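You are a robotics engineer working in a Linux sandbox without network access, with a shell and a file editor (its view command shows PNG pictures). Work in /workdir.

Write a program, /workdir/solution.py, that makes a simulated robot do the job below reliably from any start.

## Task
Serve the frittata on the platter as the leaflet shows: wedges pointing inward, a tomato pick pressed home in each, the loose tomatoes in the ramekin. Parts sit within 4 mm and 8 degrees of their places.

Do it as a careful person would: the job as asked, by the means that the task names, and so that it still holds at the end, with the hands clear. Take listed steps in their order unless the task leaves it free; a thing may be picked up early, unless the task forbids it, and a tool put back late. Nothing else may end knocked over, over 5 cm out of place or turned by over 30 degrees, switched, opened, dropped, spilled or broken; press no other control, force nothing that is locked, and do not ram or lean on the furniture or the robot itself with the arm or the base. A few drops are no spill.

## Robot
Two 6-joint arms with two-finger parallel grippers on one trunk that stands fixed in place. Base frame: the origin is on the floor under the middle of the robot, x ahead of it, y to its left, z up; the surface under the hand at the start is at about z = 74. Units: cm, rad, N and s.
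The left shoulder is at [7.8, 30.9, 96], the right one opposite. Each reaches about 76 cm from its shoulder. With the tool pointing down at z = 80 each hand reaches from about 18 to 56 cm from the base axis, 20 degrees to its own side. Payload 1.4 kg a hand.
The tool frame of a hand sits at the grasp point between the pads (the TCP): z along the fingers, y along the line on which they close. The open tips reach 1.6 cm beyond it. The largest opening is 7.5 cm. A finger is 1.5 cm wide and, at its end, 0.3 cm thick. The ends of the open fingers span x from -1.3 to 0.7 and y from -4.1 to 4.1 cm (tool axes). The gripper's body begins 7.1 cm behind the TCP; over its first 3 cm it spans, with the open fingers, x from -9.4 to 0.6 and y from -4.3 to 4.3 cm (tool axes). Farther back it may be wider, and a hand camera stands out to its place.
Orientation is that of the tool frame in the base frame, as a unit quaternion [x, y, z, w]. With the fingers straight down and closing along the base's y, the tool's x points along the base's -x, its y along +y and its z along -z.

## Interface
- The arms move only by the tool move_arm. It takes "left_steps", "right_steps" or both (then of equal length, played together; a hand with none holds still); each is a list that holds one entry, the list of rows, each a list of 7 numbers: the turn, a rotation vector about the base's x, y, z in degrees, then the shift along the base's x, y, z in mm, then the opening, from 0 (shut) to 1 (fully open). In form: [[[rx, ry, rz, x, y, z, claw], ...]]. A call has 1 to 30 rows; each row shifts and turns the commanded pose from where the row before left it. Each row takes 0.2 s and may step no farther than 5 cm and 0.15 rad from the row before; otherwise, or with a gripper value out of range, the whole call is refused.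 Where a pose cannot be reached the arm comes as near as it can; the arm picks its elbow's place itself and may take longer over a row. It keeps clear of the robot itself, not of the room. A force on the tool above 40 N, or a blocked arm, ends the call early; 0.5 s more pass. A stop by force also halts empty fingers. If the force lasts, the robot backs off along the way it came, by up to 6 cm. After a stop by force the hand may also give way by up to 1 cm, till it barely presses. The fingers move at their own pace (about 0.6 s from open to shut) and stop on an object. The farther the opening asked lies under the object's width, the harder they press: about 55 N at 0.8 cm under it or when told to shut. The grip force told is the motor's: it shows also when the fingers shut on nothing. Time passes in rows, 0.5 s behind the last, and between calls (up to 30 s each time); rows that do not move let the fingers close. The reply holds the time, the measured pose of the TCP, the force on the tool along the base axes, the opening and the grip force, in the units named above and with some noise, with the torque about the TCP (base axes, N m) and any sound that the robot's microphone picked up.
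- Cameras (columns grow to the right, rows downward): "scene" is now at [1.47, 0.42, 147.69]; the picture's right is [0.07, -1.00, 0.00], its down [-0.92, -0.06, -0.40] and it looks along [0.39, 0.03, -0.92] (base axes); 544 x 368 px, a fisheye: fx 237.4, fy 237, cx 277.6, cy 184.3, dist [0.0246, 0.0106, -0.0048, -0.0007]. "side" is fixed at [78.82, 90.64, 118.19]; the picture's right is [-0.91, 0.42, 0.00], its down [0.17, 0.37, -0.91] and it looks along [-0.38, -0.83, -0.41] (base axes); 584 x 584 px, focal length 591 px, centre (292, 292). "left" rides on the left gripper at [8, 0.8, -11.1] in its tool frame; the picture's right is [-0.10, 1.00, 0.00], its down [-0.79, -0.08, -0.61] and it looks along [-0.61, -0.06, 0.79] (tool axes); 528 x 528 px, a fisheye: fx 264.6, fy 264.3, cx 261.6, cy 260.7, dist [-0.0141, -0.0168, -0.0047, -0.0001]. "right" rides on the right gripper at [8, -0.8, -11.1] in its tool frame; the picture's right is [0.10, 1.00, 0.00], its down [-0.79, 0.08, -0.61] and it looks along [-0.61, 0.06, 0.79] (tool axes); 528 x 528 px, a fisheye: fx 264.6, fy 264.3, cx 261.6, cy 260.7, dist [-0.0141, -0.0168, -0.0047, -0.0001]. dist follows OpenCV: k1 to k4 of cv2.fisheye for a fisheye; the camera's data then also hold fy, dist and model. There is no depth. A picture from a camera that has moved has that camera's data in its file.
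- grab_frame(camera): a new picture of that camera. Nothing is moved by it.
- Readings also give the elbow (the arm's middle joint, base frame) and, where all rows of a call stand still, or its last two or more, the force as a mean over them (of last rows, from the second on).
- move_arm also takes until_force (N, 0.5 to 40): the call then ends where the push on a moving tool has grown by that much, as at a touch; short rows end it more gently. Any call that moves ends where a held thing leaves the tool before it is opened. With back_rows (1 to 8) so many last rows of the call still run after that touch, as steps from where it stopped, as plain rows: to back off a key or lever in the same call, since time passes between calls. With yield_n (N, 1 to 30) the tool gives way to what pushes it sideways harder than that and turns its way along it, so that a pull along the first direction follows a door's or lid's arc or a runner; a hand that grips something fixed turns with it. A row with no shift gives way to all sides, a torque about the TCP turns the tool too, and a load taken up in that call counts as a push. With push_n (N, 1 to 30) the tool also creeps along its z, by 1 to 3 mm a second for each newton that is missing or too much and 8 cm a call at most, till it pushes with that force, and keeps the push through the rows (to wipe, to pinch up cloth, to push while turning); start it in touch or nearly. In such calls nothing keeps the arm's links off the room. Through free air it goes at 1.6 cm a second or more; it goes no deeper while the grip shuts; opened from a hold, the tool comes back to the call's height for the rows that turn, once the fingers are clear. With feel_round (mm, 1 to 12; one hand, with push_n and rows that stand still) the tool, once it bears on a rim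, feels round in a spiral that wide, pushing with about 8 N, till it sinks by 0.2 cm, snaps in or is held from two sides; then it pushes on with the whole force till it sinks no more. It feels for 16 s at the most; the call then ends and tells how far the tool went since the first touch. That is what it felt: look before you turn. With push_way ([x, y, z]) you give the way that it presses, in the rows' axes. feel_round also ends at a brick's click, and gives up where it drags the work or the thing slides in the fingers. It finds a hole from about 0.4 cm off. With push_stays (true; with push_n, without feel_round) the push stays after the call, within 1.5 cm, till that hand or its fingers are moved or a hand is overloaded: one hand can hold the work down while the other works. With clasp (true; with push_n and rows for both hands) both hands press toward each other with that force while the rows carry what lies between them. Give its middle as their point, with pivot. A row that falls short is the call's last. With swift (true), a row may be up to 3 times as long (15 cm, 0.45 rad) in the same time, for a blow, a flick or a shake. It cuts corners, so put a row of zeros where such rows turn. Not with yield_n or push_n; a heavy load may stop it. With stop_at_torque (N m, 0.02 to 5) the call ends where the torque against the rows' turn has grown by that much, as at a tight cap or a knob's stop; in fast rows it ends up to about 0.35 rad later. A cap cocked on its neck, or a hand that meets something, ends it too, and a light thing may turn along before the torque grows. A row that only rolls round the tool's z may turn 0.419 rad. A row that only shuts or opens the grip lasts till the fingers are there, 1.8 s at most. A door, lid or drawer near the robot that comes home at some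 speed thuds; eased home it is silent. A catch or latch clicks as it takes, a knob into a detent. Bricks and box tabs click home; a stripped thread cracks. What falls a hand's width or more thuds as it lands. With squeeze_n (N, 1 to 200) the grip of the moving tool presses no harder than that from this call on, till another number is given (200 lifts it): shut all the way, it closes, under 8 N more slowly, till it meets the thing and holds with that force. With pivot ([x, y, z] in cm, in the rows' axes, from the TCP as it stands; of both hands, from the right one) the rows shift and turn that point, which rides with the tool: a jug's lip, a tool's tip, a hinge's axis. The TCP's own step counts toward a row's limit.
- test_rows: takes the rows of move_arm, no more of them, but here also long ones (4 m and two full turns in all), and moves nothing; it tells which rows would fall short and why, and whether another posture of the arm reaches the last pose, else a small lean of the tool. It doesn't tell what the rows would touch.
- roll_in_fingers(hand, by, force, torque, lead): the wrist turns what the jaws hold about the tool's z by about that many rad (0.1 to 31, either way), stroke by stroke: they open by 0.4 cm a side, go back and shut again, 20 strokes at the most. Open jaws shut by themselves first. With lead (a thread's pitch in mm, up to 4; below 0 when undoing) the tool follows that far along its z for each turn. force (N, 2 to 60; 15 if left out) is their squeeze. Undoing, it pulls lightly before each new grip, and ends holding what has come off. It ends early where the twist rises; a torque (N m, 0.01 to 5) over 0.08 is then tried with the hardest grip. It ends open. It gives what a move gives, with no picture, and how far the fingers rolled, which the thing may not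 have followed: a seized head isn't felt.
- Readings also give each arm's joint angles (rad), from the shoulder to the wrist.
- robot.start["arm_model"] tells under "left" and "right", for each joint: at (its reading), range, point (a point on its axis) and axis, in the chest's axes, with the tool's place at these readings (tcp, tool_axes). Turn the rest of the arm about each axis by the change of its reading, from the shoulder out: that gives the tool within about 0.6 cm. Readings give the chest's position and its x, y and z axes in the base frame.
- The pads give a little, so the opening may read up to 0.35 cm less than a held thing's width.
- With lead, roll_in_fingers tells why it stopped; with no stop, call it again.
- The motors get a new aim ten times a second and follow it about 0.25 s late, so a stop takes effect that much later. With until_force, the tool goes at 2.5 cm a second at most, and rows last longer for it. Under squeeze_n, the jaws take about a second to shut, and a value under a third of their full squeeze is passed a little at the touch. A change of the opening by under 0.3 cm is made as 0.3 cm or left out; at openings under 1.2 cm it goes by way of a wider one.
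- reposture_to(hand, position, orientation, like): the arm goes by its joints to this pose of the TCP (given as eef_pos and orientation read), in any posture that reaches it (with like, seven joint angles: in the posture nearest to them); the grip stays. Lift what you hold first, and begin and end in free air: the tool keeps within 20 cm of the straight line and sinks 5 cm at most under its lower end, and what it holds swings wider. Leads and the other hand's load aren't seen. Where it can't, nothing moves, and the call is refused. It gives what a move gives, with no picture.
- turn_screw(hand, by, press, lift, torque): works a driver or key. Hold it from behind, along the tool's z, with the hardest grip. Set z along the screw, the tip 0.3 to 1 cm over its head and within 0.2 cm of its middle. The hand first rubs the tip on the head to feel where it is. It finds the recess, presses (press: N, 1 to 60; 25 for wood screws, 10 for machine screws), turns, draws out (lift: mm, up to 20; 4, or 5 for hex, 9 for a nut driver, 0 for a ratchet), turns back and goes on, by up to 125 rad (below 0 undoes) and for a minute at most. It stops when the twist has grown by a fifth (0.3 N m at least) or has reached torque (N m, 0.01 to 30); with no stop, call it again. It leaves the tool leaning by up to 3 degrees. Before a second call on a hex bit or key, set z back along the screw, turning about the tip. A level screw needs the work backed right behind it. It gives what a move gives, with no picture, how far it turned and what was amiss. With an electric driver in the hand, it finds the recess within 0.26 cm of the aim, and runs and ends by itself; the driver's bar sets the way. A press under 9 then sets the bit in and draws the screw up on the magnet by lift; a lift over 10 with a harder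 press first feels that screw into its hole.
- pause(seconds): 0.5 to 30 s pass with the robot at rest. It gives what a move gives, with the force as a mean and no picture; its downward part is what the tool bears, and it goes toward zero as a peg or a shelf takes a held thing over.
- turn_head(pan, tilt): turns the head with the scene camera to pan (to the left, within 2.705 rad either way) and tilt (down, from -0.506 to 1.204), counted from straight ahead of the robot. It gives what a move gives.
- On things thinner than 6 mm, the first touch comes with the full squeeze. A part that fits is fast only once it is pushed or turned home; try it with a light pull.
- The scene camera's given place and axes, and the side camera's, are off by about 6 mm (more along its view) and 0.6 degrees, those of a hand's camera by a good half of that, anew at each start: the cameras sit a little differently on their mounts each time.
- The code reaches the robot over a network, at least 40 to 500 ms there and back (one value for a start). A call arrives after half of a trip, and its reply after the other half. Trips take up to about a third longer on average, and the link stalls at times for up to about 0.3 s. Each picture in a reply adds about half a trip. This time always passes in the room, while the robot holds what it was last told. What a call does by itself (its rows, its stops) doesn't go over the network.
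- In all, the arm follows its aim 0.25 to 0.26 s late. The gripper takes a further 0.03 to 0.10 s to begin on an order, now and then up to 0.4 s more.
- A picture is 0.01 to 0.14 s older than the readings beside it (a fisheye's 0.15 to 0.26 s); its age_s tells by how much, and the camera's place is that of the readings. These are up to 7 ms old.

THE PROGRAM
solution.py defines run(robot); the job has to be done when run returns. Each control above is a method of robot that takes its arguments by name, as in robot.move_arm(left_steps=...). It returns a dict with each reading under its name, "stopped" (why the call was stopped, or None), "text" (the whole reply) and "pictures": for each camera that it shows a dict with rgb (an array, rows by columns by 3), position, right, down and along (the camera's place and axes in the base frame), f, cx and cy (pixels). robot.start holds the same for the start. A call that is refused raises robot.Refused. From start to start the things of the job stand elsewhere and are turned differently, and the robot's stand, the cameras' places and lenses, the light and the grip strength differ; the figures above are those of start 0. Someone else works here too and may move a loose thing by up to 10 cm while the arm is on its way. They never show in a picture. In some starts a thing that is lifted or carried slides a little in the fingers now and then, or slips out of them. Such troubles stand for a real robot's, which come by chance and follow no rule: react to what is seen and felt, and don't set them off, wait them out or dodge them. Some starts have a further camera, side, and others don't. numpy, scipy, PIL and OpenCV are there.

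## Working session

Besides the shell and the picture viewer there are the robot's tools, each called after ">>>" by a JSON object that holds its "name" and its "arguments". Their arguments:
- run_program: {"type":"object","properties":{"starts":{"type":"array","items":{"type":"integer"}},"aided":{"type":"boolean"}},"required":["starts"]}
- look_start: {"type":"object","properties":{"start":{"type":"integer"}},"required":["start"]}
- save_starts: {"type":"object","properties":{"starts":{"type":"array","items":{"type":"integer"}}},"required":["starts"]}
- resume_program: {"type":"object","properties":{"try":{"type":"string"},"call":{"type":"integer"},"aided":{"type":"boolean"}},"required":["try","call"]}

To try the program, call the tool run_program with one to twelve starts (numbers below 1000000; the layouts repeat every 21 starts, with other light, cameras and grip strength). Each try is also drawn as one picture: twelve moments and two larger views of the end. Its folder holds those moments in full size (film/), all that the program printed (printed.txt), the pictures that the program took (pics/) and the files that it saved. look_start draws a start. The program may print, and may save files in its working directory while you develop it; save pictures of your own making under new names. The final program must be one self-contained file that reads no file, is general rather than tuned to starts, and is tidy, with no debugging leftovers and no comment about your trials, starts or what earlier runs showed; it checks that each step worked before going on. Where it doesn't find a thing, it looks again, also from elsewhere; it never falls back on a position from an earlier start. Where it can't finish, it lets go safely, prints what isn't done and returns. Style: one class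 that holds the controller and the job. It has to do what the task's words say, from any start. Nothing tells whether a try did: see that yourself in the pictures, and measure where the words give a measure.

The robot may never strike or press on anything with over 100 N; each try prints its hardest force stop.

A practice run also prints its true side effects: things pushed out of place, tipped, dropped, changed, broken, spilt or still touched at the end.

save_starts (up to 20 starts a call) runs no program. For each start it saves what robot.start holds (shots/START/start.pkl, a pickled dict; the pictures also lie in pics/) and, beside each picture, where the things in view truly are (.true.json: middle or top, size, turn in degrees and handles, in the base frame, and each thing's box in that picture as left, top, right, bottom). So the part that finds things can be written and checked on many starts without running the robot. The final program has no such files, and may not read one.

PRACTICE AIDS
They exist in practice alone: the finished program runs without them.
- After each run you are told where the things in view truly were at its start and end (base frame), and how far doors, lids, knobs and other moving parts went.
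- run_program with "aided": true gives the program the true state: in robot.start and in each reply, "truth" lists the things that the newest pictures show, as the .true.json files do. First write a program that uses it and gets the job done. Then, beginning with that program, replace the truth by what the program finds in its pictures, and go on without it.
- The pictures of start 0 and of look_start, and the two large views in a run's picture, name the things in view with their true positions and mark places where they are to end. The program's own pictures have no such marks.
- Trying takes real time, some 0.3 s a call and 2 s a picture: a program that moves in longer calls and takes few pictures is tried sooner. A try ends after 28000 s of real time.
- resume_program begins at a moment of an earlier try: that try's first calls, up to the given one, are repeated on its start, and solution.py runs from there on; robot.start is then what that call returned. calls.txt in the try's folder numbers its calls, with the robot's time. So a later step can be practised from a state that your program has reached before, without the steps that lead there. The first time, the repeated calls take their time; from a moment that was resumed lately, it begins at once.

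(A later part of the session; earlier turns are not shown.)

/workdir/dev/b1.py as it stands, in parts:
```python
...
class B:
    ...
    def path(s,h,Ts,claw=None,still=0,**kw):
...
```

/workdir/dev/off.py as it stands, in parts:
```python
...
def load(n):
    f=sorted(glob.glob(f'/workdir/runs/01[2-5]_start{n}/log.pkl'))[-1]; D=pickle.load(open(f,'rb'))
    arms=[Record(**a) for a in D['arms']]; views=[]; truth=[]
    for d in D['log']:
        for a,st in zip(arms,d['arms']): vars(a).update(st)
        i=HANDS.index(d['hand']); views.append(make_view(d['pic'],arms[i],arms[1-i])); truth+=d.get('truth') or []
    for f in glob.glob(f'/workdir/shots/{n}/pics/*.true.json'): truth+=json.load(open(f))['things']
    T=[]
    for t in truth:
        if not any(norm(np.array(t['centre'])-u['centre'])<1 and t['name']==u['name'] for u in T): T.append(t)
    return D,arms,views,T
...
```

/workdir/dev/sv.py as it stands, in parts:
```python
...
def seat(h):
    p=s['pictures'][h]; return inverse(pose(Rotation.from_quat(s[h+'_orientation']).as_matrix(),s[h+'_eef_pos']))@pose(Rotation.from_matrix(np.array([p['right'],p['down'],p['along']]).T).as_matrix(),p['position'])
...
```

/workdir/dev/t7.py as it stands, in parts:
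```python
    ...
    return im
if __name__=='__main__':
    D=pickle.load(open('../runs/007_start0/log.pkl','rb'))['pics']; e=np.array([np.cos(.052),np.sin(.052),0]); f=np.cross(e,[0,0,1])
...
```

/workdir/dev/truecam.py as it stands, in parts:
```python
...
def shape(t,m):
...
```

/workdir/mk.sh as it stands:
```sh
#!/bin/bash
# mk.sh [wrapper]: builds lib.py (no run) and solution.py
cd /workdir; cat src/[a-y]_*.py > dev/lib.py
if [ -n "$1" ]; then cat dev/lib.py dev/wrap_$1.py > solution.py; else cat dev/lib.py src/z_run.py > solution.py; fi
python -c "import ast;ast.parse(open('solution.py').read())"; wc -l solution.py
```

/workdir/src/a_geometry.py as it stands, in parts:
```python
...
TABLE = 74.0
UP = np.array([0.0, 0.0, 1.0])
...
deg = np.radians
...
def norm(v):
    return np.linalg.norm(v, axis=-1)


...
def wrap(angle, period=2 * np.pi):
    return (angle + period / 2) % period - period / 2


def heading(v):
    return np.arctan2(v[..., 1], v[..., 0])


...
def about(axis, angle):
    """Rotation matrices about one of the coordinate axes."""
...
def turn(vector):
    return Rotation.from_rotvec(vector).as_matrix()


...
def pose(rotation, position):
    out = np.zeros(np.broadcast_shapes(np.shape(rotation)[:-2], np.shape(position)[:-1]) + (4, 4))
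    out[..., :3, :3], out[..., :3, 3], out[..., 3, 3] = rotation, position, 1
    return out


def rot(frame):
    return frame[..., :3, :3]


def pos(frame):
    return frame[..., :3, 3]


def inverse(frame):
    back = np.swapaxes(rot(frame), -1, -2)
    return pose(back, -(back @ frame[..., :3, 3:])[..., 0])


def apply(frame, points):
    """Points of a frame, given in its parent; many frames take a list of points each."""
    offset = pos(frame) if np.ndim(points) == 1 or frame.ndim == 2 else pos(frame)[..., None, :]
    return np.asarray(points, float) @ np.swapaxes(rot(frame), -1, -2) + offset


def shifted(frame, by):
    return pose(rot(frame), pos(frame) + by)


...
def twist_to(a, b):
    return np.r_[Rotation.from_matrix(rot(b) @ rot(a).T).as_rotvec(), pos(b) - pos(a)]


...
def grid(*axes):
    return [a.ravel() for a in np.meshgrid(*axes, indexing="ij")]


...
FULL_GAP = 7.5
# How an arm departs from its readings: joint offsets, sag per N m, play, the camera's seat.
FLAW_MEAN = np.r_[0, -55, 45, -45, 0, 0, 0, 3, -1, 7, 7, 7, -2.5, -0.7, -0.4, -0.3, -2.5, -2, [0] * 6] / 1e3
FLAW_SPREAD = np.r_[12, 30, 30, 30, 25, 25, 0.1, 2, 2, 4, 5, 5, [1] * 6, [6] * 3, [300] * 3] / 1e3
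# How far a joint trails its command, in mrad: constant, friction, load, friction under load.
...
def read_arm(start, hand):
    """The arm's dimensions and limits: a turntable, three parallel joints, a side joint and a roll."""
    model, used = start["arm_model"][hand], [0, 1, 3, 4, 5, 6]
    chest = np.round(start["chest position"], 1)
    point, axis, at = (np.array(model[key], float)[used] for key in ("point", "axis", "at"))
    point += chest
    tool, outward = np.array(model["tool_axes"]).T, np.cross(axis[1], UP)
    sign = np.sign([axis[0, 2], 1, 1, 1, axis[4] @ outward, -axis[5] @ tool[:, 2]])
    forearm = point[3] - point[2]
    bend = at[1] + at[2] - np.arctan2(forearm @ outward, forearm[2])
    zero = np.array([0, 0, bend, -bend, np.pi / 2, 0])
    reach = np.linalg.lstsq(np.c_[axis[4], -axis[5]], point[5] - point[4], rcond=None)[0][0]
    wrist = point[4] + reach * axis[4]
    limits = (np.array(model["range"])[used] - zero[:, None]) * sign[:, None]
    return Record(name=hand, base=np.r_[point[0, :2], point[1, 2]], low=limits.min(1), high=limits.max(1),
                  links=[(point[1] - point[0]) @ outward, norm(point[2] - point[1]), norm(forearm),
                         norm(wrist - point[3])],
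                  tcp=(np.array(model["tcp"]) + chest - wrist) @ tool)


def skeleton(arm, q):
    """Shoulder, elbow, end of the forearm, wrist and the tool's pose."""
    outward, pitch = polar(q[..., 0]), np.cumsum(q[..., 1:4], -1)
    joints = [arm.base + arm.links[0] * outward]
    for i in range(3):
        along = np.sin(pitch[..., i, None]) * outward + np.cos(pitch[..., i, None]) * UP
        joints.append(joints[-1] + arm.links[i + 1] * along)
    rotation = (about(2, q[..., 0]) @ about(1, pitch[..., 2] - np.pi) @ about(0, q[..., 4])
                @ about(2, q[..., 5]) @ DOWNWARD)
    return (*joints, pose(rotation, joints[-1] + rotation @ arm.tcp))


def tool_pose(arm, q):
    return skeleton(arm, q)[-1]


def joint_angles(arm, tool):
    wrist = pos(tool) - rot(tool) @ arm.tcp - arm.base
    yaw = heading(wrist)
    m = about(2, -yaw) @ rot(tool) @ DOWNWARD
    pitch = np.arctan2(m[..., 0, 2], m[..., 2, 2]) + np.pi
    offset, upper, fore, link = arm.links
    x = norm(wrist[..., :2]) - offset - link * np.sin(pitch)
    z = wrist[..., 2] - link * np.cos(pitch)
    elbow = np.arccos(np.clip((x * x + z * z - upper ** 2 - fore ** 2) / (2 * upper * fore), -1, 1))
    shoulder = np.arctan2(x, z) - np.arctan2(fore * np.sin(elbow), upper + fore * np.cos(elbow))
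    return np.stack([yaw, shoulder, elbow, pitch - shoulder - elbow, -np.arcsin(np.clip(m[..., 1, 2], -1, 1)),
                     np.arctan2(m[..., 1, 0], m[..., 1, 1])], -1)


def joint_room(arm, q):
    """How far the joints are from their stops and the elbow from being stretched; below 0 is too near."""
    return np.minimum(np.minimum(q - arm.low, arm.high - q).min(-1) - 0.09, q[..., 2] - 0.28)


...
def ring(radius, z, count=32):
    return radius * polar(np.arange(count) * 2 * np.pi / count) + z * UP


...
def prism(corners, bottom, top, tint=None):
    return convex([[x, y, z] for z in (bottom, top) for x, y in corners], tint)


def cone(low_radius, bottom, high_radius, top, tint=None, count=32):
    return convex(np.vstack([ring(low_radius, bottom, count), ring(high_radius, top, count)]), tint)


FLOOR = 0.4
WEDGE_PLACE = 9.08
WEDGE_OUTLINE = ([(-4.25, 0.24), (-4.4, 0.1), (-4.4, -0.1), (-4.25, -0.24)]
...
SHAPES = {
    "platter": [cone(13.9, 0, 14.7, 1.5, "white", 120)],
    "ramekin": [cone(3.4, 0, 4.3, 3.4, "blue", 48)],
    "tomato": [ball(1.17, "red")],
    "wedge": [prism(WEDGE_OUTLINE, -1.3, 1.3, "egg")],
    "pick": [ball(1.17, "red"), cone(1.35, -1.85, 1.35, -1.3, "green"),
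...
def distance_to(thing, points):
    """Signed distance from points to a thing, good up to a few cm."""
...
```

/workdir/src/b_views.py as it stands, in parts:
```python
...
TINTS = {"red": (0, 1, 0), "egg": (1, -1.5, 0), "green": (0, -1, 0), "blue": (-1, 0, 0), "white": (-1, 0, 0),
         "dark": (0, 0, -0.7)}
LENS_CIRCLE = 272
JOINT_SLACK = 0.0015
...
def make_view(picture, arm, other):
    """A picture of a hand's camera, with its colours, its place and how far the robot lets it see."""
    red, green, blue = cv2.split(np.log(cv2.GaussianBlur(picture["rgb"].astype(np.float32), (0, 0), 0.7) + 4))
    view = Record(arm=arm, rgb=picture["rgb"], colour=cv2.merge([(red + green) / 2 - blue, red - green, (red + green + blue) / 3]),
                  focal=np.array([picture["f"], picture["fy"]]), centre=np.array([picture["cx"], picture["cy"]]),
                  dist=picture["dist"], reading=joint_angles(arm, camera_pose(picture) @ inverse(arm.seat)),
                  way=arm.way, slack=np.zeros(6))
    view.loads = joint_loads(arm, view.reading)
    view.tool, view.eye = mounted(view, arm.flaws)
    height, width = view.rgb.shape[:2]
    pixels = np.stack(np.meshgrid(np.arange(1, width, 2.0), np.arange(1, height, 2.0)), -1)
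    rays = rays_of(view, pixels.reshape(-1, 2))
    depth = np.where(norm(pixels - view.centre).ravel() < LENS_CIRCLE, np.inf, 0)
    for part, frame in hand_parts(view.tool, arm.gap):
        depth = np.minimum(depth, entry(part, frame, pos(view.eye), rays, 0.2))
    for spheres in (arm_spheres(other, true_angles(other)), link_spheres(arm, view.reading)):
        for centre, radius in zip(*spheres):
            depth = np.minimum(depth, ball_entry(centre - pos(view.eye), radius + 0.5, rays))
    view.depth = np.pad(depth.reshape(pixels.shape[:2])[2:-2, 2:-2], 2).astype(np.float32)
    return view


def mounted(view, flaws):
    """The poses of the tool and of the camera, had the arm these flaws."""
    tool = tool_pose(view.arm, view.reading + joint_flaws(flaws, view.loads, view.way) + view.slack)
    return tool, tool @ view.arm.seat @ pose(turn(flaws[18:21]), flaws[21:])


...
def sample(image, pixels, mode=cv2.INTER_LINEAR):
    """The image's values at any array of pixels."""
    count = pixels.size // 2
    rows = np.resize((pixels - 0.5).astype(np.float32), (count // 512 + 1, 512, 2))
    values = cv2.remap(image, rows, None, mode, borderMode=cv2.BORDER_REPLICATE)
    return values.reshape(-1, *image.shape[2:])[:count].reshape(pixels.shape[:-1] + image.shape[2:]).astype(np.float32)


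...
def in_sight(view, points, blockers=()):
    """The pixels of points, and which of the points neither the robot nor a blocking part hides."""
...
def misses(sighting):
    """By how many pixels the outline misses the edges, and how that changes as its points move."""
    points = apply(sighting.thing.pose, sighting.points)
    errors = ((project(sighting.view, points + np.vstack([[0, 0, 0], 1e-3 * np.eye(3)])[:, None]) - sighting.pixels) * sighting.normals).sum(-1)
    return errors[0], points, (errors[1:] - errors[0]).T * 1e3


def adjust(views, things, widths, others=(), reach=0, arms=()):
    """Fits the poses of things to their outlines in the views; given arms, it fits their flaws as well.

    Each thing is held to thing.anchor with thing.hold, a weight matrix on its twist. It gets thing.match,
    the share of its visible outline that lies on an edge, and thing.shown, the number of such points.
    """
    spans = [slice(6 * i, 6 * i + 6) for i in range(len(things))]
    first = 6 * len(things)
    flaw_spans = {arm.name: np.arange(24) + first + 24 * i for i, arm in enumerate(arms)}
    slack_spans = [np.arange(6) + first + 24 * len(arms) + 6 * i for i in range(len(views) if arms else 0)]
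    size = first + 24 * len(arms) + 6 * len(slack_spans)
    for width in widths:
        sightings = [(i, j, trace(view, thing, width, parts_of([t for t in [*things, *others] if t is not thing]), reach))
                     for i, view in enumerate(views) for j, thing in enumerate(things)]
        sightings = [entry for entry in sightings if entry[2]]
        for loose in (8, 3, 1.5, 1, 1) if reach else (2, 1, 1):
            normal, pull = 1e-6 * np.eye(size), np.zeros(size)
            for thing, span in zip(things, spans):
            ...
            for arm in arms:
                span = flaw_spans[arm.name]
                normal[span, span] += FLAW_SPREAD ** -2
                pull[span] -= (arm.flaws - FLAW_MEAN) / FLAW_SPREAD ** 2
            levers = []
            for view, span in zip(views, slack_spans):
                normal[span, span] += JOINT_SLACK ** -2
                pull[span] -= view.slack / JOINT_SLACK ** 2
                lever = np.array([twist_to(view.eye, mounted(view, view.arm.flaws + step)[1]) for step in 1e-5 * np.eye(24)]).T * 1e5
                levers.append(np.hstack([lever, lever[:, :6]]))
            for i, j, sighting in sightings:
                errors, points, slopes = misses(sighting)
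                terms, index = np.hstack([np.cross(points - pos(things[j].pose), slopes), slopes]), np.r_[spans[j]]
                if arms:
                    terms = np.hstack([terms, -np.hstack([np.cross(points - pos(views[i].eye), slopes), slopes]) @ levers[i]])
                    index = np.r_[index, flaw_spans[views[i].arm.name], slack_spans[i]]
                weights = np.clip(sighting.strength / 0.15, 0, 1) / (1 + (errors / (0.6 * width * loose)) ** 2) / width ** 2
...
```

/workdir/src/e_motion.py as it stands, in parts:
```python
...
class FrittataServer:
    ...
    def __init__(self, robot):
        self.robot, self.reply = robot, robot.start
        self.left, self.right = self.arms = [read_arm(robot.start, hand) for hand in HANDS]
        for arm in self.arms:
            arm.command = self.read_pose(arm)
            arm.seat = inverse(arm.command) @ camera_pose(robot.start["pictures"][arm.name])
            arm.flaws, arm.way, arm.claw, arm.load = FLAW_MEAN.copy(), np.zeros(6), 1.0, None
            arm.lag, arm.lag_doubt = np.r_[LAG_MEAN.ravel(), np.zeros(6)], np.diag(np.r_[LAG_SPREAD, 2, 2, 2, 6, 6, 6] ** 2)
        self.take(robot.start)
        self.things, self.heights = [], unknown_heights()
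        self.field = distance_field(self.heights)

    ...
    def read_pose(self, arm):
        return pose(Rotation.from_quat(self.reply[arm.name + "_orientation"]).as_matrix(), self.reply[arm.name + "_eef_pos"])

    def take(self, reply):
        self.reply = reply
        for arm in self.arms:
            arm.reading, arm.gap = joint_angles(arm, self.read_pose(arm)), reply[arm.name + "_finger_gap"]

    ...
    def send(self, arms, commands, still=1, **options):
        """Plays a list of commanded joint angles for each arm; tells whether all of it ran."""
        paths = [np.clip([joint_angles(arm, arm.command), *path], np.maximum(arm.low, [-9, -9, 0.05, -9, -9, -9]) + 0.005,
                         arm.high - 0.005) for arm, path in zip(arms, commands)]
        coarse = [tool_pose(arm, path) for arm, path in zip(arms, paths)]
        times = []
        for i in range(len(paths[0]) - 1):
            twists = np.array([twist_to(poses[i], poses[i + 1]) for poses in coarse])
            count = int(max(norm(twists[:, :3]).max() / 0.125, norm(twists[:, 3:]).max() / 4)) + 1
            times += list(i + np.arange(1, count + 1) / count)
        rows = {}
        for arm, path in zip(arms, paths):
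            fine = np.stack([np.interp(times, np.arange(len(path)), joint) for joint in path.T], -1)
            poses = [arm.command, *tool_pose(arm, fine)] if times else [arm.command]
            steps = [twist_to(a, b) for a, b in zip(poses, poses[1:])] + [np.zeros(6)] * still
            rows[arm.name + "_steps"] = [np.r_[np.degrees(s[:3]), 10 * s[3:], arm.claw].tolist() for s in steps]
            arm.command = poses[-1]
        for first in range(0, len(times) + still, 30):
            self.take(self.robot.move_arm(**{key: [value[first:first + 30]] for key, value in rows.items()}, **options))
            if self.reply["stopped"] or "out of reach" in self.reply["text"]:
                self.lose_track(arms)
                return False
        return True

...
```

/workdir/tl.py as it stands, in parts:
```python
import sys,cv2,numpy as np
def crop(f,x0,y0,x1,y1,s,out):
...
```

View /workdir/v/a.png

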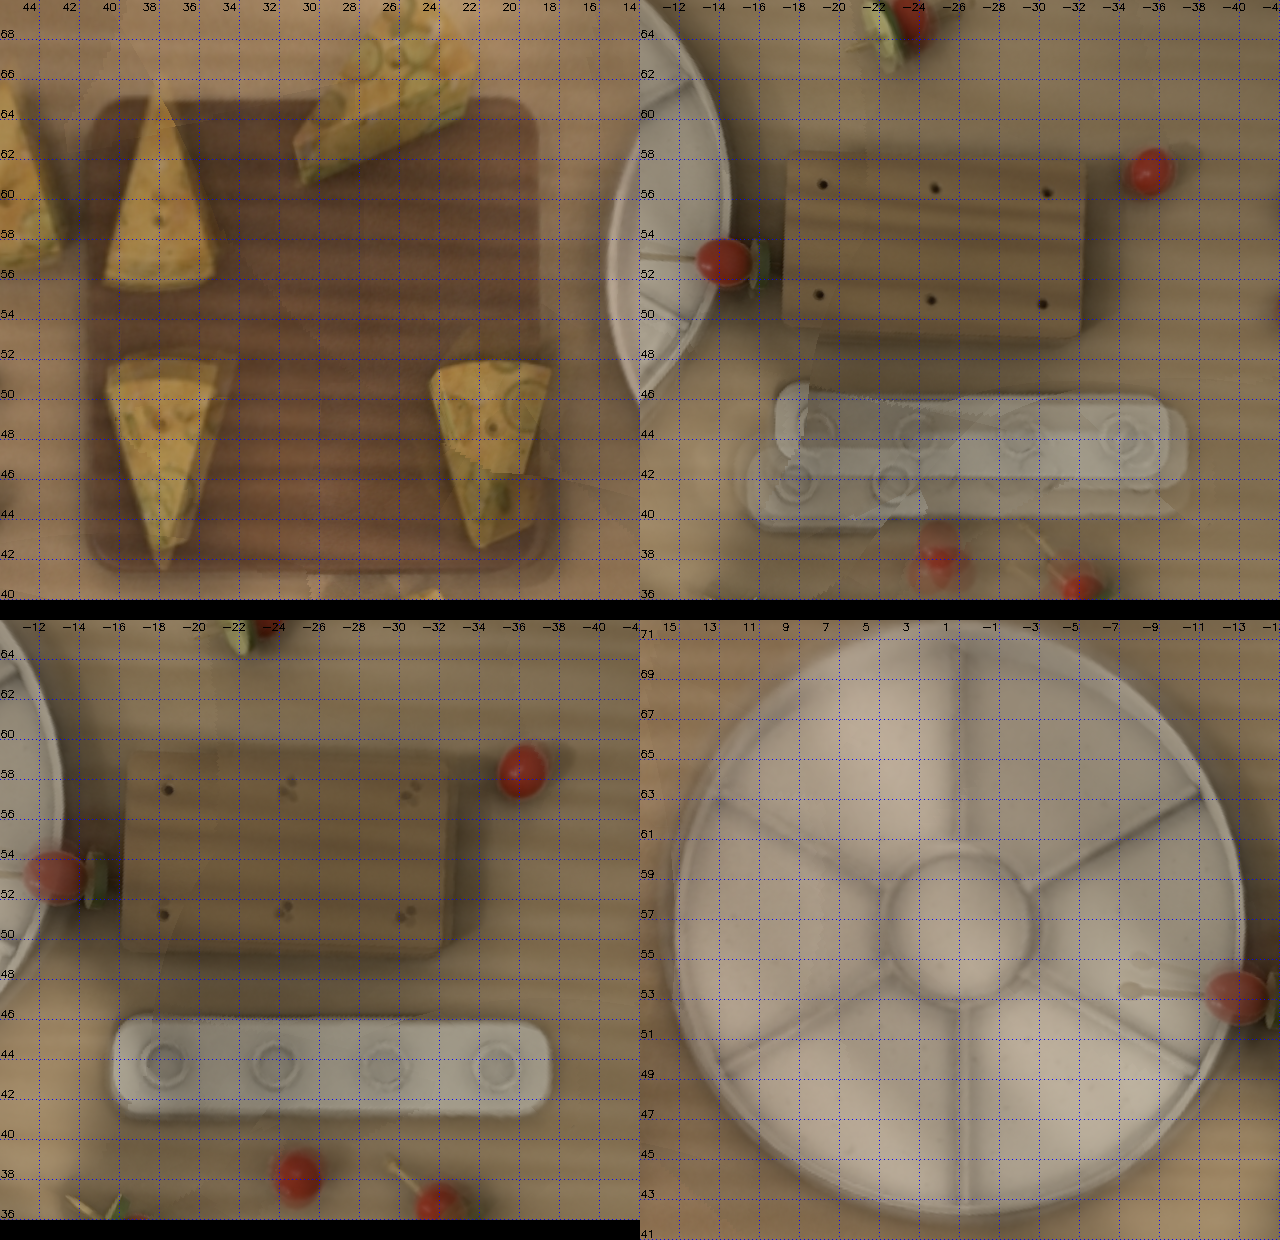

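```bash
cd /workdir && python - <<'E'
s=open('src/a_geometry.py').read()
s=s.replace('''FLOOR = 0.4
''','''def slab(length, width, height, corner, tint):
    arcs = [(np.sign(np.cos(a)) * (length / 2 - corner) + corner * np.cos(a), np.sign(np.sin(a)) * (width / 2 - corner) + corner * np.sin(a))
            for a in deg(np.add.outer([0, 90, 180, 270], [1, 30, 60, 89]).ravel())]
    return prism(arcs, 0, height, tint)


FLOOR = 0.4
''')
s=s.replace('''    "ramekin": [cone(3.4''','''    "board": [slab(23.6, 22.6, 1.2, 2.0, "brown")],
    "holder": [slab(8.8, 15.0, 2.5, 0.6, "brown")],
    "tray": [slab(4.8, 21.8, 0.6, 1.6, "white")],
    "ramekin": [cone(3.4''')
open('src/a_geometry.py','w').write(s)
s=open('src/b_views.py').read()
s=s.replace('"dark": (0, 0, -0.7)}','"brown": (0, 3, -0.5)}')
open('src/b_views.py','w').write(s)
E
cat > src/b_wfind.py <<'E'


# ---------------------------------------------------------------- finding things

CELL = 0.4
MAP = np.stack(np.meshgrid(np.arange(18, 90, CELL), np.arange(-64, 74, CELL), [TABLE], indexing="ij"), -1)[:, :, 0]
COUNTS = {"platter": 1, "board": 1, "holder": 1, "tray": 1, "ramekin": 1, "tomato": 4, "wedge": 6, "pick": 6}
FIXTURES = ("platter", "board", "holder", "tray")
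# By how much a tint must exceed the table's to count at all, and to count in full.
RAMPS = {"red": (0.3, 0.6), "egg": (0.08, 0.25), "green": (0.06, 0.2), "blue": (0.4, 0.65), "white": (0.06, 0.18),
         "brown": (0.05, 0.4)}
# The heights above the table at which the origin of a thing lies when it rests flat.
RESTS = {"ramekin": (0, FLOOR), "tomato": (1.19,), "pick": (1.19,), "wedge": (1.3, 1.3 + FLOOR, 2.5)}
ON_ITS_SIDE = about(0, np.pi / 2) @ about(2, deg(15.6))


def tie(thing, tilt, yaw, aside, height, anchor=None):
    """Says how well the pose of a thing is known."""
    thing.anchor = thing.pose if anchor is None else anchor
    thing.hold = np.diag(np.array([tilt, tilt, yaw, aside, aside, height]) ** -2.0)
    return thing


def make_thing(kind, frame):
    thing = Record(kind=kind, pose=frame, match=0.0, shown=0)
    return tie(thing, *{"wedge": (0.2, 0.3, 2, 0.8), "pick": (0.3, 0.3, 2, 0.8), "tomato": (0.01, 0.01, 2, 0.8),
                        "ramekin": (0.03, 0.01, 2, 0.4)}.get(kind, (0.002, 0.2, 3, 0.02)))


def let_rest(thing):
    """Ties a thing to the surface under it if it seems to lie flat on it."""
    rests = TABLE + np.array(RESTS.get(thing.kind, [0]))
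    rest = rests[np.argmin(np.abs(rests - thing.pose[2, 3]))]
    round_thing = thing.kind in ("tomato", "pick")
    if abs(rest - thing.pose[2, 3]) < 0.22 and (round_thing or thing.pose[2, 2] > np.cos(deg(4))):
        level = rot(thing.pose) if round_thing else about(2, heading(thing.pose[:3, 0]))
        return tie(thing, 0.3 if round_thing else 0.003, 0.3, 2, 0.03, pose(level, [*thing.pose[:2, 3], rest]))
    return tie(thing, 0.3, 0.3, 2, 0.8)


def table_colour(views):
    """The colour of the table in one camera; most of the near half of the map is bare."""
    colours = []
    for view in views:
        pixels, seen = in_sight(view, MAP[10:110:3, 50:290:3])
        colours.append(sample(view.colour, pixels[seen]))
    return np.median(np.concatenate(colours), 0)


def shares(views, points, tints, blockers=()):
    """For each tint, the share of the views that show it at each point; near and steep views count most."""
    totals, weights = np.zeros((len(tints),) + points.shape[:-1]), 1e-4
    for view in views:
        pixels, seen = in_sight(view, points, blockers)
        away, colour = points - pos(view.eye), sample(view.colour, pixels) - view.arm.table
        weight = seen * (np.abs(away[..., 2]) + 2) / norm(away) ** 2
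        for total, tint in zip(totals, tints):
            total += weight * np.interp(colour @ TINTS[tint], RAMPS[tint], (0, 1)) * (tint != "green" or colour[..., 0] > -0.1)
        weights = weights + weight
    return totals / weights


def likely_spots(share, kind, level, yaws, least):
    """Where the shape's section at this level fits a layer of shares: rows of score, x, y and yaw, best first."""
    part = SHAPES[kind][0]
    steps = CELL * np.arange(-int(part.size / CELL) - 4, int(part.size / CELL) + 5)
    patch = np.stack(np.meshgrid(steps, steps, [level], indexing="ij"), -1)[:, :, 0]
    scores = []
    for yaw in yaws:
        depth = (patch @ about(2, yaw) @ part.planes[:, :3].T + part.planes[:, 3])[..., np.abs(part.planes[:, 2]) < 0.9].max(-1)
        inside, around = (depth < 0) & (depth > -3), (depth > 0.2) & (depth < 1.3)
        scores.append(cv2.filter2D(share.astype(np.float32), -1, inside / inside.sum() - 0.8 * around / around.sum(),
                                   borderType=cv2.BORDER_CONSTANT))
    best, yaw = np.max(scores, 0), np.asarray(yaws)[np.argmax(scores, 0)]
    top = (best == ndimage.maximum_filter(best, 7)) & (best > least)
    spots = np.c_[best[top], MAP[top][:, :2], yaw[top]]
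    return spots[np.argsort(-spots[:, 0])]


def pick_through(views, centre, blockers=()):
    """The pose of a pick with its tomato here that best explains the green around it, and how green that is."""
    yaw, rise = grid(deg(np.arange(0, 360, 10)), deg([-90, -65, -40, -15, 10, 35, 60, 90]))
    frames = pose(about(2, yaw) @ about(1, np.pi / 2 - rise), centre)
    red, green = shares(views, apply(frames, ring(1.1, -1.6, 12)), ("red", "green"), blockers).mean(-1)
    best = np.argmax(green + 0.3 * red)
    return frames[best], green[best]


def best_fit(views, guesses, others, widths=(4, 2, 1.2)):
    for guess in guesses:
        adjust(views, [guess], widths, others, reach=6)
    return max(guesses, key=lambda guess: guess.match * guess.shown ** 0.25)


def find_platter(views):
    spots = likely_spots(shares(views, MAP + UP, ["white"])[0], "platter", 1.0, [0], 0.3)
    return make_thing("platter", pose(np.eye(3), [*spots[0, 1:3], TABLE])) if len(spots) else None


def find_things(views, known):
    """The things in the views that are not among the known ones."""
    things = list(known)

    def wanted(*kinds):
        return sum(COUNTS[kind] for kind in kinds) - sum(thing.kind in kinds for thing in things)

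    def taken(point, *kinds):
        return any(thing.kind in kinds and distance_to(thing, np.array([point]))[0] < 0.3 for thing in things)

    def keep_best(found, least):
        for thing in sorted(found, key=lambda thing: -thing.match):
            if thing.match > least and thing.shown > 15 and wanted(thing.kind) and not taken(pos(thing.pose), thing.kind):
                things.append(thing)

    if wanted("tomato", "pick"):
        levels = (1.2, 2.3, 3.5)
        spots = [(score, x, y, TABLE + level) for level in levels
                 for score, x, y, _ in likely_spots(shares(views, MAP + level * UP, ["red"])[0], "tomato", 0, [0], 0.12)]
        found = []
        for _, *centre in sorted(spots, reverse=True)[:60]:
            if taken(centre, "tomato", "pick") or any(norm(pos(thing.pose) - centre) < 2.1 for thing in found) or len(found) > 14:
                continue
            thing = best_fit(views, [make_thing("tomato", pose(np.eye(3), centre))], things)
            frame, green = pick_through(views, pos(thing.pose))
            if green > 0.25:
                thing = best_fit(views, [make_thing("pick", frame)], things)
            if thing.match > 0.4 and -0.3 < thing.pose[2, 3] - TABLE - 1.2 < 5:
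                found.append(thing)
        keep_best(found, 0.4)
    if wanted("wedge"):
        found = []
        for _, x, y, yaw in likely_spots(shares(views, MAP + 1.9 * UP, ["egg"])[0], "wedge", 0, deg(np.arange(0, 360, 10)), 0.25)[:16]:
            if not taken([x, y, TABLE + 1.9], "wedge"):
                guesses = [make_thing("wedge", pose(about(2, yaw), [x, y, TABLE + z])) for z in (1.3, 2.5)]
                if best_fit(views, guesses, things).match < 0.7:
                    guesses += [make_thing("wedge", pose(about(2, yaw + back) @ ON_ITS_SIDE, [x, y, TABLE + z]))
                                for back in (0, np.pi) for z in (1.3, 2.5)]
                found.append(best_fit(views, guesses, things))
        keep_best(found, 0.5)
    for kind, level, yaws in (("ramekin", 2.4, [0]), ("board", 1.2, range(0, 180, 5)), ("holder", 2.4, range(0, 180, 5)),
                              ("tray", 0.5, range(0, 180, 5))):
        if wanted(kind):
            share = shares(views, MAP + level * UP, [SHAPES[kind][0].tint])[0]
            spots = likely_spots(share, kind, level, deg(yaws), 0.15)
            spots = [spot for spot in spots if not taken([*spot[1:3], TABLE + 0.3], "board", "holder", "tray") or kind == "ramekin"]
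            for _, x, y, yaw in spots[:4]:
                keep_best([best_fit(views, [make_thing(kind, pose(about(2, yaw), [x, y, TABLE]))], things)] if wanted(kind) else [], 0.35)
    return [let_rest(thing) for thing in things[len(known):]]
E
sed -i '/^CELL = 0.4/d;/^MAP = /d' src/c_room.py; ./mk.sh survey; cd dev; cat > p4.py <<'E'
from off import *
def perceive(n):
    D,arms,views,T=load(n); t=time.time()
    for a in arms: a.table=table_colour([v for v in views if v.arm is a])
    pl=find_platter(views); adjust(views,[pl],(6,4,2.5,1.5),reach=30,arms=arms)
    things=[pl]+find_things(views,[pl])
    for rep in range(2):
        S=adjust(views,[t for t in things if t.kind not in FIXTURES[1:]],(2,1.2,1) if rep==0 else (1,),[t for t in things if t.kind in FIXTURES[1:]],arms=arms)
        for th in things: let_rest(th)
    if len(things)<21: print('   again'); things+=find_things(views,things)
    return D,arms,views,T,things,S,time.time()-t
def report(n,arms,T,things,dt):
    pr=[];miss=[]
    for t in T:
        k=t['name'].split()[-1]; c=np.array(t['centre'])-UP*{'platter':.8,'ramekin':1.7}.get(k,0); m=[th for th in things if th.kind==k and norm(pos(th.pose)-c)<2.5]
        if m: pr.append((t,c,min(m,key=lambda th:norm(pos(th.pose)-c))))
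        else: miss.append((k,t['centre']))
    A=np.array([pos(th.pose) for *_,th in pr]); B=np.array([c for _,c,_ in pr]); a,b=A-A.mean(0),B-B.mean(0); ang=np.arctan2((a[:,0]*b[:,1]-a[:,1]*b[:,0]).sum(),(a[:,:2]*b[:,:2]).sum()); e=a@about(2,ang).T-b; e[:,2]=A[:,2]-B[:,2]
    yw=[np.degrees(wrap(heading(th.pose[:3,0])+ang-deg(t['yaw']))) for t,_,th in pr if th.kind=='wedge']
    print(n,'%.0fs'%dt,len(things),'truth',len(T),'off',(A-B).mean(0),'ang %.1f scale %.3f'%(np.degrees(ang),np.sqrt((a**2).sum()/(b**2).sum())),'max',np.abs(e).max(0),'yaw %.1f'%np.abs(yw).max(),'minmatch',{k[:3]:round(float(min([t.match for t in things if t.kind==k],default=0)),2) for k in COUNTS},miss or '')
if __name__=='__main__':
  for n in map(int,sys.argv[1:]):
    D,arms,views,T,things,S,dt=perceive(n); report(n,arms,T,things,dt)
    for v in views: del v.colour
    pickle.dump((arms,views,things,T),open(f'/workdir/dev/w{n}.pkl','wb'))
E
(python p4.py 0 1 2 3 4 5 > /tmp/o1 2>&1 & python p4.py 6 7 8 9 10 > /tmp/o2 2>&1; wait); cat /tmp/o1 /tmp/o2
```

```text
910 solution.py
   again
0 35s 21 truth 16 off [ 0.72 -0.11 -0.07] ang -0.0 scale 1.004 max [0.13 0.24 0.28] yaw 1.4 minmatch {'pla': 0.82, 'boa': 0.78, 'hol': 0.43, 'tra': 0.68, 'ram': 0.96, 'tom': 0.84, 'wed': 0.61, 'pic': 0.69} [('wedge', [47.2, 22.0, 76.5])]
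1 31s 21 truth 16 off [-0.33  0.48 -0.02] ang -0.4 scale 1.002 max [0.17 0.19 0.27] yaw 0.6 minmatch {'pla': 0.87, 'boa': 0.46, 'hol': 0.43, 'tra': 0.65, 'ram': 0.98, 'tom': 0.78, 'wed': 0.58, 'pic': 0.65} [('wedge', [67.9, 21.1, 76.5])]
2 32s 21 truth 16 off [ 1.22  0.86 -0.05] ang -1.0 scale 1.004 max [0.19 0.23 0.28] yaw 1.4 minmatch {'pla': 0.89, 'boa': 0.69, 'hol': 0.7, 'tra': 0.67, 'ram': 0.97, 'tom': 0.98, 'wed': 0.82, 'pic': 0.63} 
3 35s 21 truth 16 off [-0.52 -0.77 -0.03] ang 1.1 scale 1.003 max [0.19 0.18 0.17] yaw 0.6 minmatch {'pla': 0.89, 'boa': 0.44, 'hol': 0.52, 'tra': 0.64, 'ram': 0.96, 'tom': 1.0, 'wed': 0.63, 'pic': 0.69} [('wedge', [59.7, 10.2, 76.5])]
   again
4 39s 20 truth 16 off [ 1.35  1.32 -0.17] ang -1.7 scale 1.005 max [0.11 0.16 0.39] yaw 2.2 minmatch {'pla': 0.87, 'boa': 0.63, 'hol': 0.0, 'tra': 0.66, 'ram': 0.99, 'tom': 0.98, 'wed': 0.64, 'pic': 0.51} [('platter', [56.5, -9.0, 74.8]), ('ramekin', [71.7, -39.6, 75.7]), ('tomato', [29.1, -45.5, 75.2]), ('tomato', [31.2, -36.1, 75.2]), ('tomato', [43.0, -54.4, 75.2]), ('tomato', [37.2, -30.3, 75.2]), ('wedge', [60.4, 20.0, 76.5]), ('pick', [61.1, -50.6, 75.2]), ('pick', [39.5, -40.2, 75.2]), ('pick', [52.6, -46.0, 75.2])]
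5 33s 21 truth 17 off [-0.43  0.04 -0.04] ang 0.0 scale 1.003 max [0.17 0.23 0.28] yaw 0.6 minmatch {'pla': 0.9, 'boa': 0.78, 'hol': 0.41, 'tra': 0.64, 'ram': 0.98, 'tom': 0.89, 'wed': 0.57, 'pic': 0.72} [('wedge', [47.2, 22.0, 76.5])]
   again
6 33s 20 truth 16 off [-0.17 -0.15 -0.01] ang 0.6 scale 1.005 max [0.23 0.32 0.16] yaw 0.4 minmatch {'pla': 0.81, 'boa': 0.63, 'hol': 0.68, 'tra': 0.54, 'ram': 0.98, 'tom': 0.87, 'wed': 0.85, 'pic': 0.63} [('tomato', [44.8, -37.2, 75.8])]
   again
7 36s 21 truth 16 off [ 0.25 -0.2  -0.04] ang 0.3 scale 1.004 max [0.2  0.47 0.28] yaw 148.3 minmatch {'pla': 0.81, 'boa': 0.71, 'hol': 0.4, 'tra': 0.64, 'ram': 0.98, 'tom': 0.91, 'wed': 0.61, 'pic': 0.7} [('wedge', [44.4, 24.1, 76.5])]
8 34s 21 truth 17 off [ 0.03 -0.85 -0.01] ang 1.2 scale 1.004 max [0.16 0.23 0.15] yaw 0.3 minmatch {'pla': 0.86, 'boa': 0.73, 'hol': 0.39, 'tra': 0.69, 'ram': 0.91, 'tom': 0.99, 'wed': 0.76, 'pic': 0.65} 
   again
9 36s 21 truth 16 off [-0.32 -0.02 -0.07] ang -0.3 scale 1.004 max [0.13 0.27 0.54] yaw 0.5 minmatch {'pla': 0.8, 'boa': 0.72, 'hol': 0.35, 'tra': 0.65, 'ram': 0.95, 'tom': 0.96, 'wed': 0.74, 'pic': 0.51} 
   again
10 36s 20 truth 16 off [ 0.51 -1.47 -0.02] ang 2.2 scale 1.006 max [0.17 0.3  0.12] yaw 0.7 minmatch {'pla': 0.82, 'boa': 0.67, 'hol': 0.39, 'tra': 0.62, 'ram': 0.83, 'tom': 0.99, 'wed': 0.87, 'pic': 0.65} [('ramekin', [80.8, -26.6, 75.7]), ('tomato', [66.4, -16.5, 75.2]), ('wedge', [53.8, 38.5, 76.5]), ('wedge', [68.4, 40.1, 76.3]), ('wedge', [56.4, 27.1, 76.5]), ('pick', [66.7, -36.4, 75.2]), ('pick', [64.4, -23.2, 75.2])]
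```

```bash
cd /workdir/dev; cat > p5.py <<'E'
from off import *
def reload(n):
    arms,views,things,T=pickle.load(open(f'/workdir/dev/w{n}.pkl','rb'))
    for v in views:
        red, green, blue = cv2.split(np.log(cv2.GaussianBlur(v.rgb.astype(np.float32), (0, 0), 0.7) + 4)); v.colour=cv2.merge([(red + green) / 2 - blue, red - green, (red + green + blue) / 3])
    return arms,views,things,T
def stat(tag,arms,views,S):
    e=np.concatenate([misses(s)[0][s.strength>.1] for *_,s in S]); sl=np.array([v.slack for v in views])
    print(tag,'med %.3f'%np.median(abs(e)),'slack',np.sqrt((sl**2).mean(0))*1e3,'chi',((sl/JOINT_SLACK)**2).sum().round(0),[(((a.flaws-FLAW_MEAN)/FLAW_SPREAD)**2).sum().round(0) for a in arms])
    for a in arms: print('    ',np.round(a.flaws*np.r_[[1e3]*21,[10]*3],1).tolist())
if __name__=='__main__':
  for n in (4,10,2):
    arms,views,things,T=reload(n); use=[t for t in things if t.kind in('platter','tomato','pick','ramekin') or t.kind=='wedge' and t.match>.75]; oth=[t for t in things if not any(t is u for u in use)]
    for r in range(2): S=adjust(views,use,(1,1),oth,arms=arms)
    print(n,pos(things[0].pose)); stat('free',arms,views,S)
    for t in T:
        k=t['name'].split()[-1]; c=np.array(t['centre'])-UP*{'platter':.8,'ramekin':1.7}.get(k,0); m=[th for th in use if th.kind==k and norm(pos(th.pose)-c)<3.6]
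        if m: th=min(m,key=lambda th:norm(pos(th.pose)-c)); th.anchor=pose(rot(th.pose),c); th.hold[3:,3:]=np.eye(3)/.002**2
    from lib import *
    S=adjust(views,use,(1.5,1,1,1),oth,arms=arms); stat('true',arms,views,S)
E
python p5.py
```

```text
4 [58.67 -7.45 74.12]
free med 0.243 slack [1.36 1.27 1.22 1.58 1.36 1.23] chi 106.0 [np.float64(26.0), np.float64(20.0)]
     [28.6, -2.0, 1.4, -36.8, 15.4, 22.3, 0.0, 0.7, -1.4, 6.5, 0.2, 6.8, -3.3, -0.6, 0.3, -2.3, -3.0, -2.9, -4.9, 3.2, -1.8, 4.2, 2.4, -2.6]
     [21.7, -8.6, -7.6, -101.3, -1.4, -27.6, 0.0, 0.9, 0.2, 9.9, 8.5, 7.2, -2.9, -0.5, -0.1, -0.2, -2.5, -3.5, -1.9, 5.0, 4.6, 1.9, 2.0, 1.4]
true med 0.405 slack [3.24 2.35 2.52 2.51 3.3  4.64] chi 598.0 [np.float64(24.0), np.float64(122.0)]
     [-8.6, -44.4, 47.5, -46.6, 18.9, 28.6, 0.0, 2.5, -2.8, 7.9, 3.7, 9.4, 0.5, -0.6, -0.9, -1.3, -1.0, -0.3, -3.6, 2.6, -2.5, 3.8, 1.2, -3.8]
     [7.3, -121.9, 132.0, -129.6, 1.8, -42.2, 0.0, 6.2, -5.5, 19.2, 24.5, 8.2, 3.8, -3.1, -3.3, 1.6, -3.6, 0.4, -4.4, -0.8, 0.6, 2.9, 3.3, -3.4]
10 [57.61 -1.16 74.13]
free med 0.281 slack [1.23 1.17 0.95 1.1  1.6  1.25] chi 89.0 [np.float64(43.0), np.float64(37.0)]
     [-40.5, -2.5, -8.6, -67.0, 4.5, -7.1, 0.0, 1.6, -3.1, 4.9, -4.1, 7.3, -3.8, -1.0, 1.1, -3.5, -2.5, -2.9, -5.9, 1.6, 2.5, -1.2, 2.6, -3.0]
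     [-33.7, -8.8, 3.5, 5.7, -17.5, 67.0, 0.0, 1.2, -0.8, 10.2, 9.1, 7.1, -3.0, -1.5, 0.6, -2.2, -2.7, -3.6, -0.6, 3.2, -1.9, -0.9, 1.0, 6.3]
true med 0.416 slack [2.82 2.01 2.11 1.24 2.14 3.69] chi 354.0 [np.float64(55.0), np.float64(42.0)]
     [-14.0, -84.1, 86.1, -95.1, 10.7, 1.3, 0.0, 4.1, -3.3, 10.1, 3.2, 10.9, 2.4, -0.1, -2.0, -1.3, 0.4, -0.4, -6.0, -0.5, -0.2, -0.5, 0.0, -6.5]
     [9.1, 1.7, -4.5, 6.4, -20.5, 63.3, 0.0, 0.7, -0.6, 12.0, 13.0, 7.3, -4.3, -2.2, -0.4, -1.7, -2.3, -4.5, 0.3, 3.6, -2.0, -0.0, 1.6, 7.3]
2 [57.7  -7.96 74.12]
free med 0.268 slack [1.43 1.09 1.14 1.45 1.91 1.14] chi 113.0 [np.float64(49.0), np.float64(12.0)]
     [32.0, 2.5, 2.1, -16.2, -24.8, -15.1, 0.0, 0.9, -2.2, 4.3, -7.5, 6.7, -3.2, -1.3, 0.3, -1.6, -1.8, -2.0, -11.8, -3.2, -4.7, 5.5, 8.2, 6.4]
     [12.6, -8.9, 1.0, -62.3, 8.5, -10.0, 0.0, 0.8, -0.7, 7.8, 5.8, 7.2, -3.0, -0.7, -0.1, -0.3, -1.4, -2.4, 0.8, 4.0, 4.7, -1.5, 2.0, 2.3]
true med 0.371 slack [2.12 2.25 2.23 2.17 2.33 2.69] chi 312.0 [np.float64(32.0), np.float64(41.0)]
     [8.8, -14.4, 20.8, -21.4, -24.2, -10.9, 0.0, 1.4, -2.3, 5.8, -2.7, 7.9, -1.8, -0.7, -0.7, -1.3, -0.9, -1.2, -10.9, -2.8, -4.0, 4.4, 7.4, 6.7]
     [0.9, -67.0, 77.7, -78.4, 12.4, -15.4, 0.0, 3.3, -3.6, 14.4, 9.2, 8.1, 1.1, -2.4, -2.5, 1.3, -2.4, 0.9, -3.8, 0.6, 2.4, -1.3, 1.3, -0.7]
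```

```bash
cd /workdir && python - <<'E'
s=open('src/a_geometry.py').read()
s=s.replace("sag per N m, play, the camera's seat.","sag per N m, play, the camera's seat, the base's place.")
s=s.replace("FLAW_MEAN = np.r_[0, -55, 45, -45, 0, 0, 0, 3, -1, 7, 7, 7, -2.5, -0.7, -0.4, -0.3, -2.5, -2, [0] * 6] / 1e3","FLAW_MEAN = np.r_[[0] * 6, 0, 1, -1, 7, 7, 7, -3, -0.9, 0, -1.5, -2.5, -3, [0] * 9] / 1e3")
s=s.replace("FLAW_SPREAD = np.r_[12, 30, 30, 30, 25, 25, 0.1, 2, 2, 4, 5, 5, [1] * 6, [6] * 3, [300] * 3] / 1e3","FLAW_SPREAD = np.r_[20, 20, 20, 40, 30, 30, 0.1, 2, 2, 4, 5, 5, [1] * 6, [6] * 3, [400] * 3, [1200] * 3] / 1e3")
s=s.replace("Record(name=hand, base=np.r_[point[0, :2], point[1, 2]], low","Record(name=hand, base=np.r_[point[0, :2], point[1, 2]], flaws=FLAW_MEAN, low")
s=s.replace("joints = [arm.base + arm.links[0] * outward]","joints = [arm.base + arm.flaws[24:] + arm.links[0] * outward]")
s=s.replace("rot(tool) @ arm.tcp - arm.base\n","rot(tool) @ arm.tcp - arm.base - arm.flaws[24:]\n")
s=s.replace('''def joint_room(''','''def read_angles(arm, tool):
    """The joint angles that belong to a pose as the robot reports it."""
    return joint_angles(arm, shifted(tool, arm.flaws[24:]))


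def joint_room(''')
open('src/a_geometry.py','w').write(s)
s=open('src/b_views.py').read()
s=s.replace("reading=joint_angles(arm, camera_pose","reading=read_angles(arm, camera_pose")
s=s.replace('''    return tool, tool @ view.arm.seat @ pose(turn(flaws[18:21]), flaws[21:])''','''    tool = shifted(tool, flaws[24:] - view.arm.flaws[24:])
    return tool, tool @ view.arm.seat @ pose(turn(flaws[18:21]), flaws[21:24])''')
s=s.replace("np.arange(24) + first + 24 * i","np.arange(27) + first + 27 * i").replace("first + 24 * len(arms)","first + 27 * len(arms)").replace("np.eye(24)","np.eye(27)")
open('src/b_views.py','w').write(s)
s=open('src/e_motion.py').read()
s=s.replace('''            arm.command = self.read_pose(arm)
            arm.seat = inverse(arm.command) @''','''            arm.command = read_angles(arm, self.read_pose(arm))
            arm.seat = inverse(self.read_pose(arm)) @''')
s=s.replace("arm.flaws, arm.way, arm.claw, arm.load = FLAW_MEAN.copy(), np.zeros(6), 1.0, None","arm.way, arm.claw, arm.load = np.zeros(6), 1.0, None")
s=s.replace("arm.reading, arm.gap = joint_angles(arm, self.read_pose(arm))","arm.reading, arm.gap = read_angles(arm, self.read_pose(arm))")
s=s.replace("np.clip([joint_angles(arm, arm.command), *path]","np.clip([arm.command, *path]")
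s=s.replace('''            poses = [arm.command, *tool_pose(arm, fine)] if times else [arm.command]
''','''            poses = tool_pose(arm, np.vstack([arm.command, fine]))
''')
s=s.replace("            arm.command = poses[-1]\n","            arm.command = path[-1] if times else arm.command\n")
s=s.replace('''            arm.command = self.read_pose(arm)
            arm.lag[24:]''','''            arm.command = arm.reading
            arm.lag[24:]''')
s=s.replace("joint_angles(arm, arm.command)","arm.command")
open('src/e_motion.py','w').write(s)
s=open('dev/off.py').read()
s=s.replace("vars(a).update(st)","vars(a).update(st,flaws=FLAW_MEAN)")
open('dev/off.py','w').write(s)
E
./mk.sh survey; cd dev; cat > p6.py <<'E'
from p5 import *
out={}
for n in map(int,sys.argv[1:]):
    arms,views,things,T=reload(n); use=[t for t in things if t.kind in('platter','tomato','pick','ramekin') or t.kind=='wedge' and t.match>.75]; oth=[t for t in things if not any(t is u for u in use)]
    for a in arms: a.flaws=np.r_[a.flaws,0,0,0][:27]
    for t in T:
        k=t['name'].split()[-1]; c=np.array(t['centre'])-UP*{'platter':.8,'ramekin':1.7}.get(k,0); m=[th for th in use if th.kind==k and norm(pos(th.pose)-c)<3.6]
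        if m: th=min(m,key=lambda th:norm(pos(th.pose)-c)); th.anchor=pose(rot(th.pose),c); th.hold[3:,3:]=np.eye(3)/.01**2; th.name=1
    things[0].hold[5,5]=1
    S=adjust(views,use,(1.5,1,1,1),oth,arms=arms); stat('%d true z %.2f'%(n,things[0].pose[2,3]),arms,views,S)
    print('  ',{k:np.array([twist_to(t.anchor,t.pose)[3:] for t in use if t.kind==k and hasattr(t,'name')]).mean(0).round(2).tolist() for k in('wedge','tomato','pick','ramekin')})
    pickle.dump([a.flaws for a in arms],open(f'fl{n}.pkl','wb'))
E
(python p6.py 0 1 2 3 4 5 > /tmp/o1 2>&1 & python p6.py 6 7 8 9 10 > /tmp/o2 2>&1; wait); cat /tmp/o1 /tmp/o2 | sed 's/np.float64//g' | grep -v '^     \['; python - <<'E'
import pickle,numpy as np
np.set_printoptions(precision=1,suppress=True,linewidth=220)
F=np.array([pickle.load(open(f'/workdir/dev/fl{n}.pkl','rb')) for n in range(11)])*np.r_[[1e3]*21,[10]*6]
for i in (0,1): print(F[:,i].mean(0)); print(F[:,i].std(0))
print(F[:,0][:,[0,1,2,3,4,5,24,25,26]]); print(F[:,1][:,[0,1,2,3,4,5,24,25,26]])
E
```

```text
916 solution.py
0 true z 74.17 med 0.280 slack [1.13 1.27 0.99 1.08 2.71 1.43] chi 141.0 [(21.0), (8.0)]
Traceback (most recent call last):
  File "/workdir/dev/p6.py", line 10, in <module>
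    S=adjust(views,use,(1.5,1,1,1),oth,arms=arms); stat('%d true z %.2f'%(n,things[0].pose[2,3]),arms,views,S)
                                                   ~~~~^^^^^^^^^^^^^^^^^^^^^^^^^^^^^^^^^^^^^^^^^^^^^^^^^^^^^^^
  File "/workdir/dev/p5.py", line 10, in stat
    for a in arms: print('    ',np.round(a.flaws*np.r_[[1e3]*21,[10]*3],1).tolist())
                                         ~~~~~~~^~~~~~~~~~~~~~~~~~~~~~~
ValueError: operands could not be broadcast together with shapes (27,) (24,) 
6 true z 74.16 med 0.265 slack [1.19 1.38 0.94 0.88 1.97 1.52] chi 109.0 [(25.0), (10.0)]
Traceback (most recent call last):
  File "/workdir/dev/p6.py", line 10, in <module>
    S=adjust(views,use,(1.5,1,1,1),oth,arms=arms); stat('%d true z %.2f'%(n,things[0].pose[2,3]),arms,views,S)
                                                   ~~~~^^^^^^^^^^^^^^^^^^^^^^^^^^^^^^^^^^^^^^^^^^^^^^^^^^^^^^^
  File "/workdir/dev/p5.py", line 10, in stat
    for a in arms: print('    ',np.round(a.flaws*np.r_[[1e3]*21,[10]*3],1).tolist())
                                         ~~~~~~~^~~~~~~~~~~~~~~~~~~~~~~
ValueError: operands could not be broadcast together with shapes (27,) (24,) Traceback (most recent call last):
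  File "<stdin>", line 3, in <module>
FileNotFoundError: [Errno 2] No such file or directory: '/workdir/dev/fl0.pkl'
```

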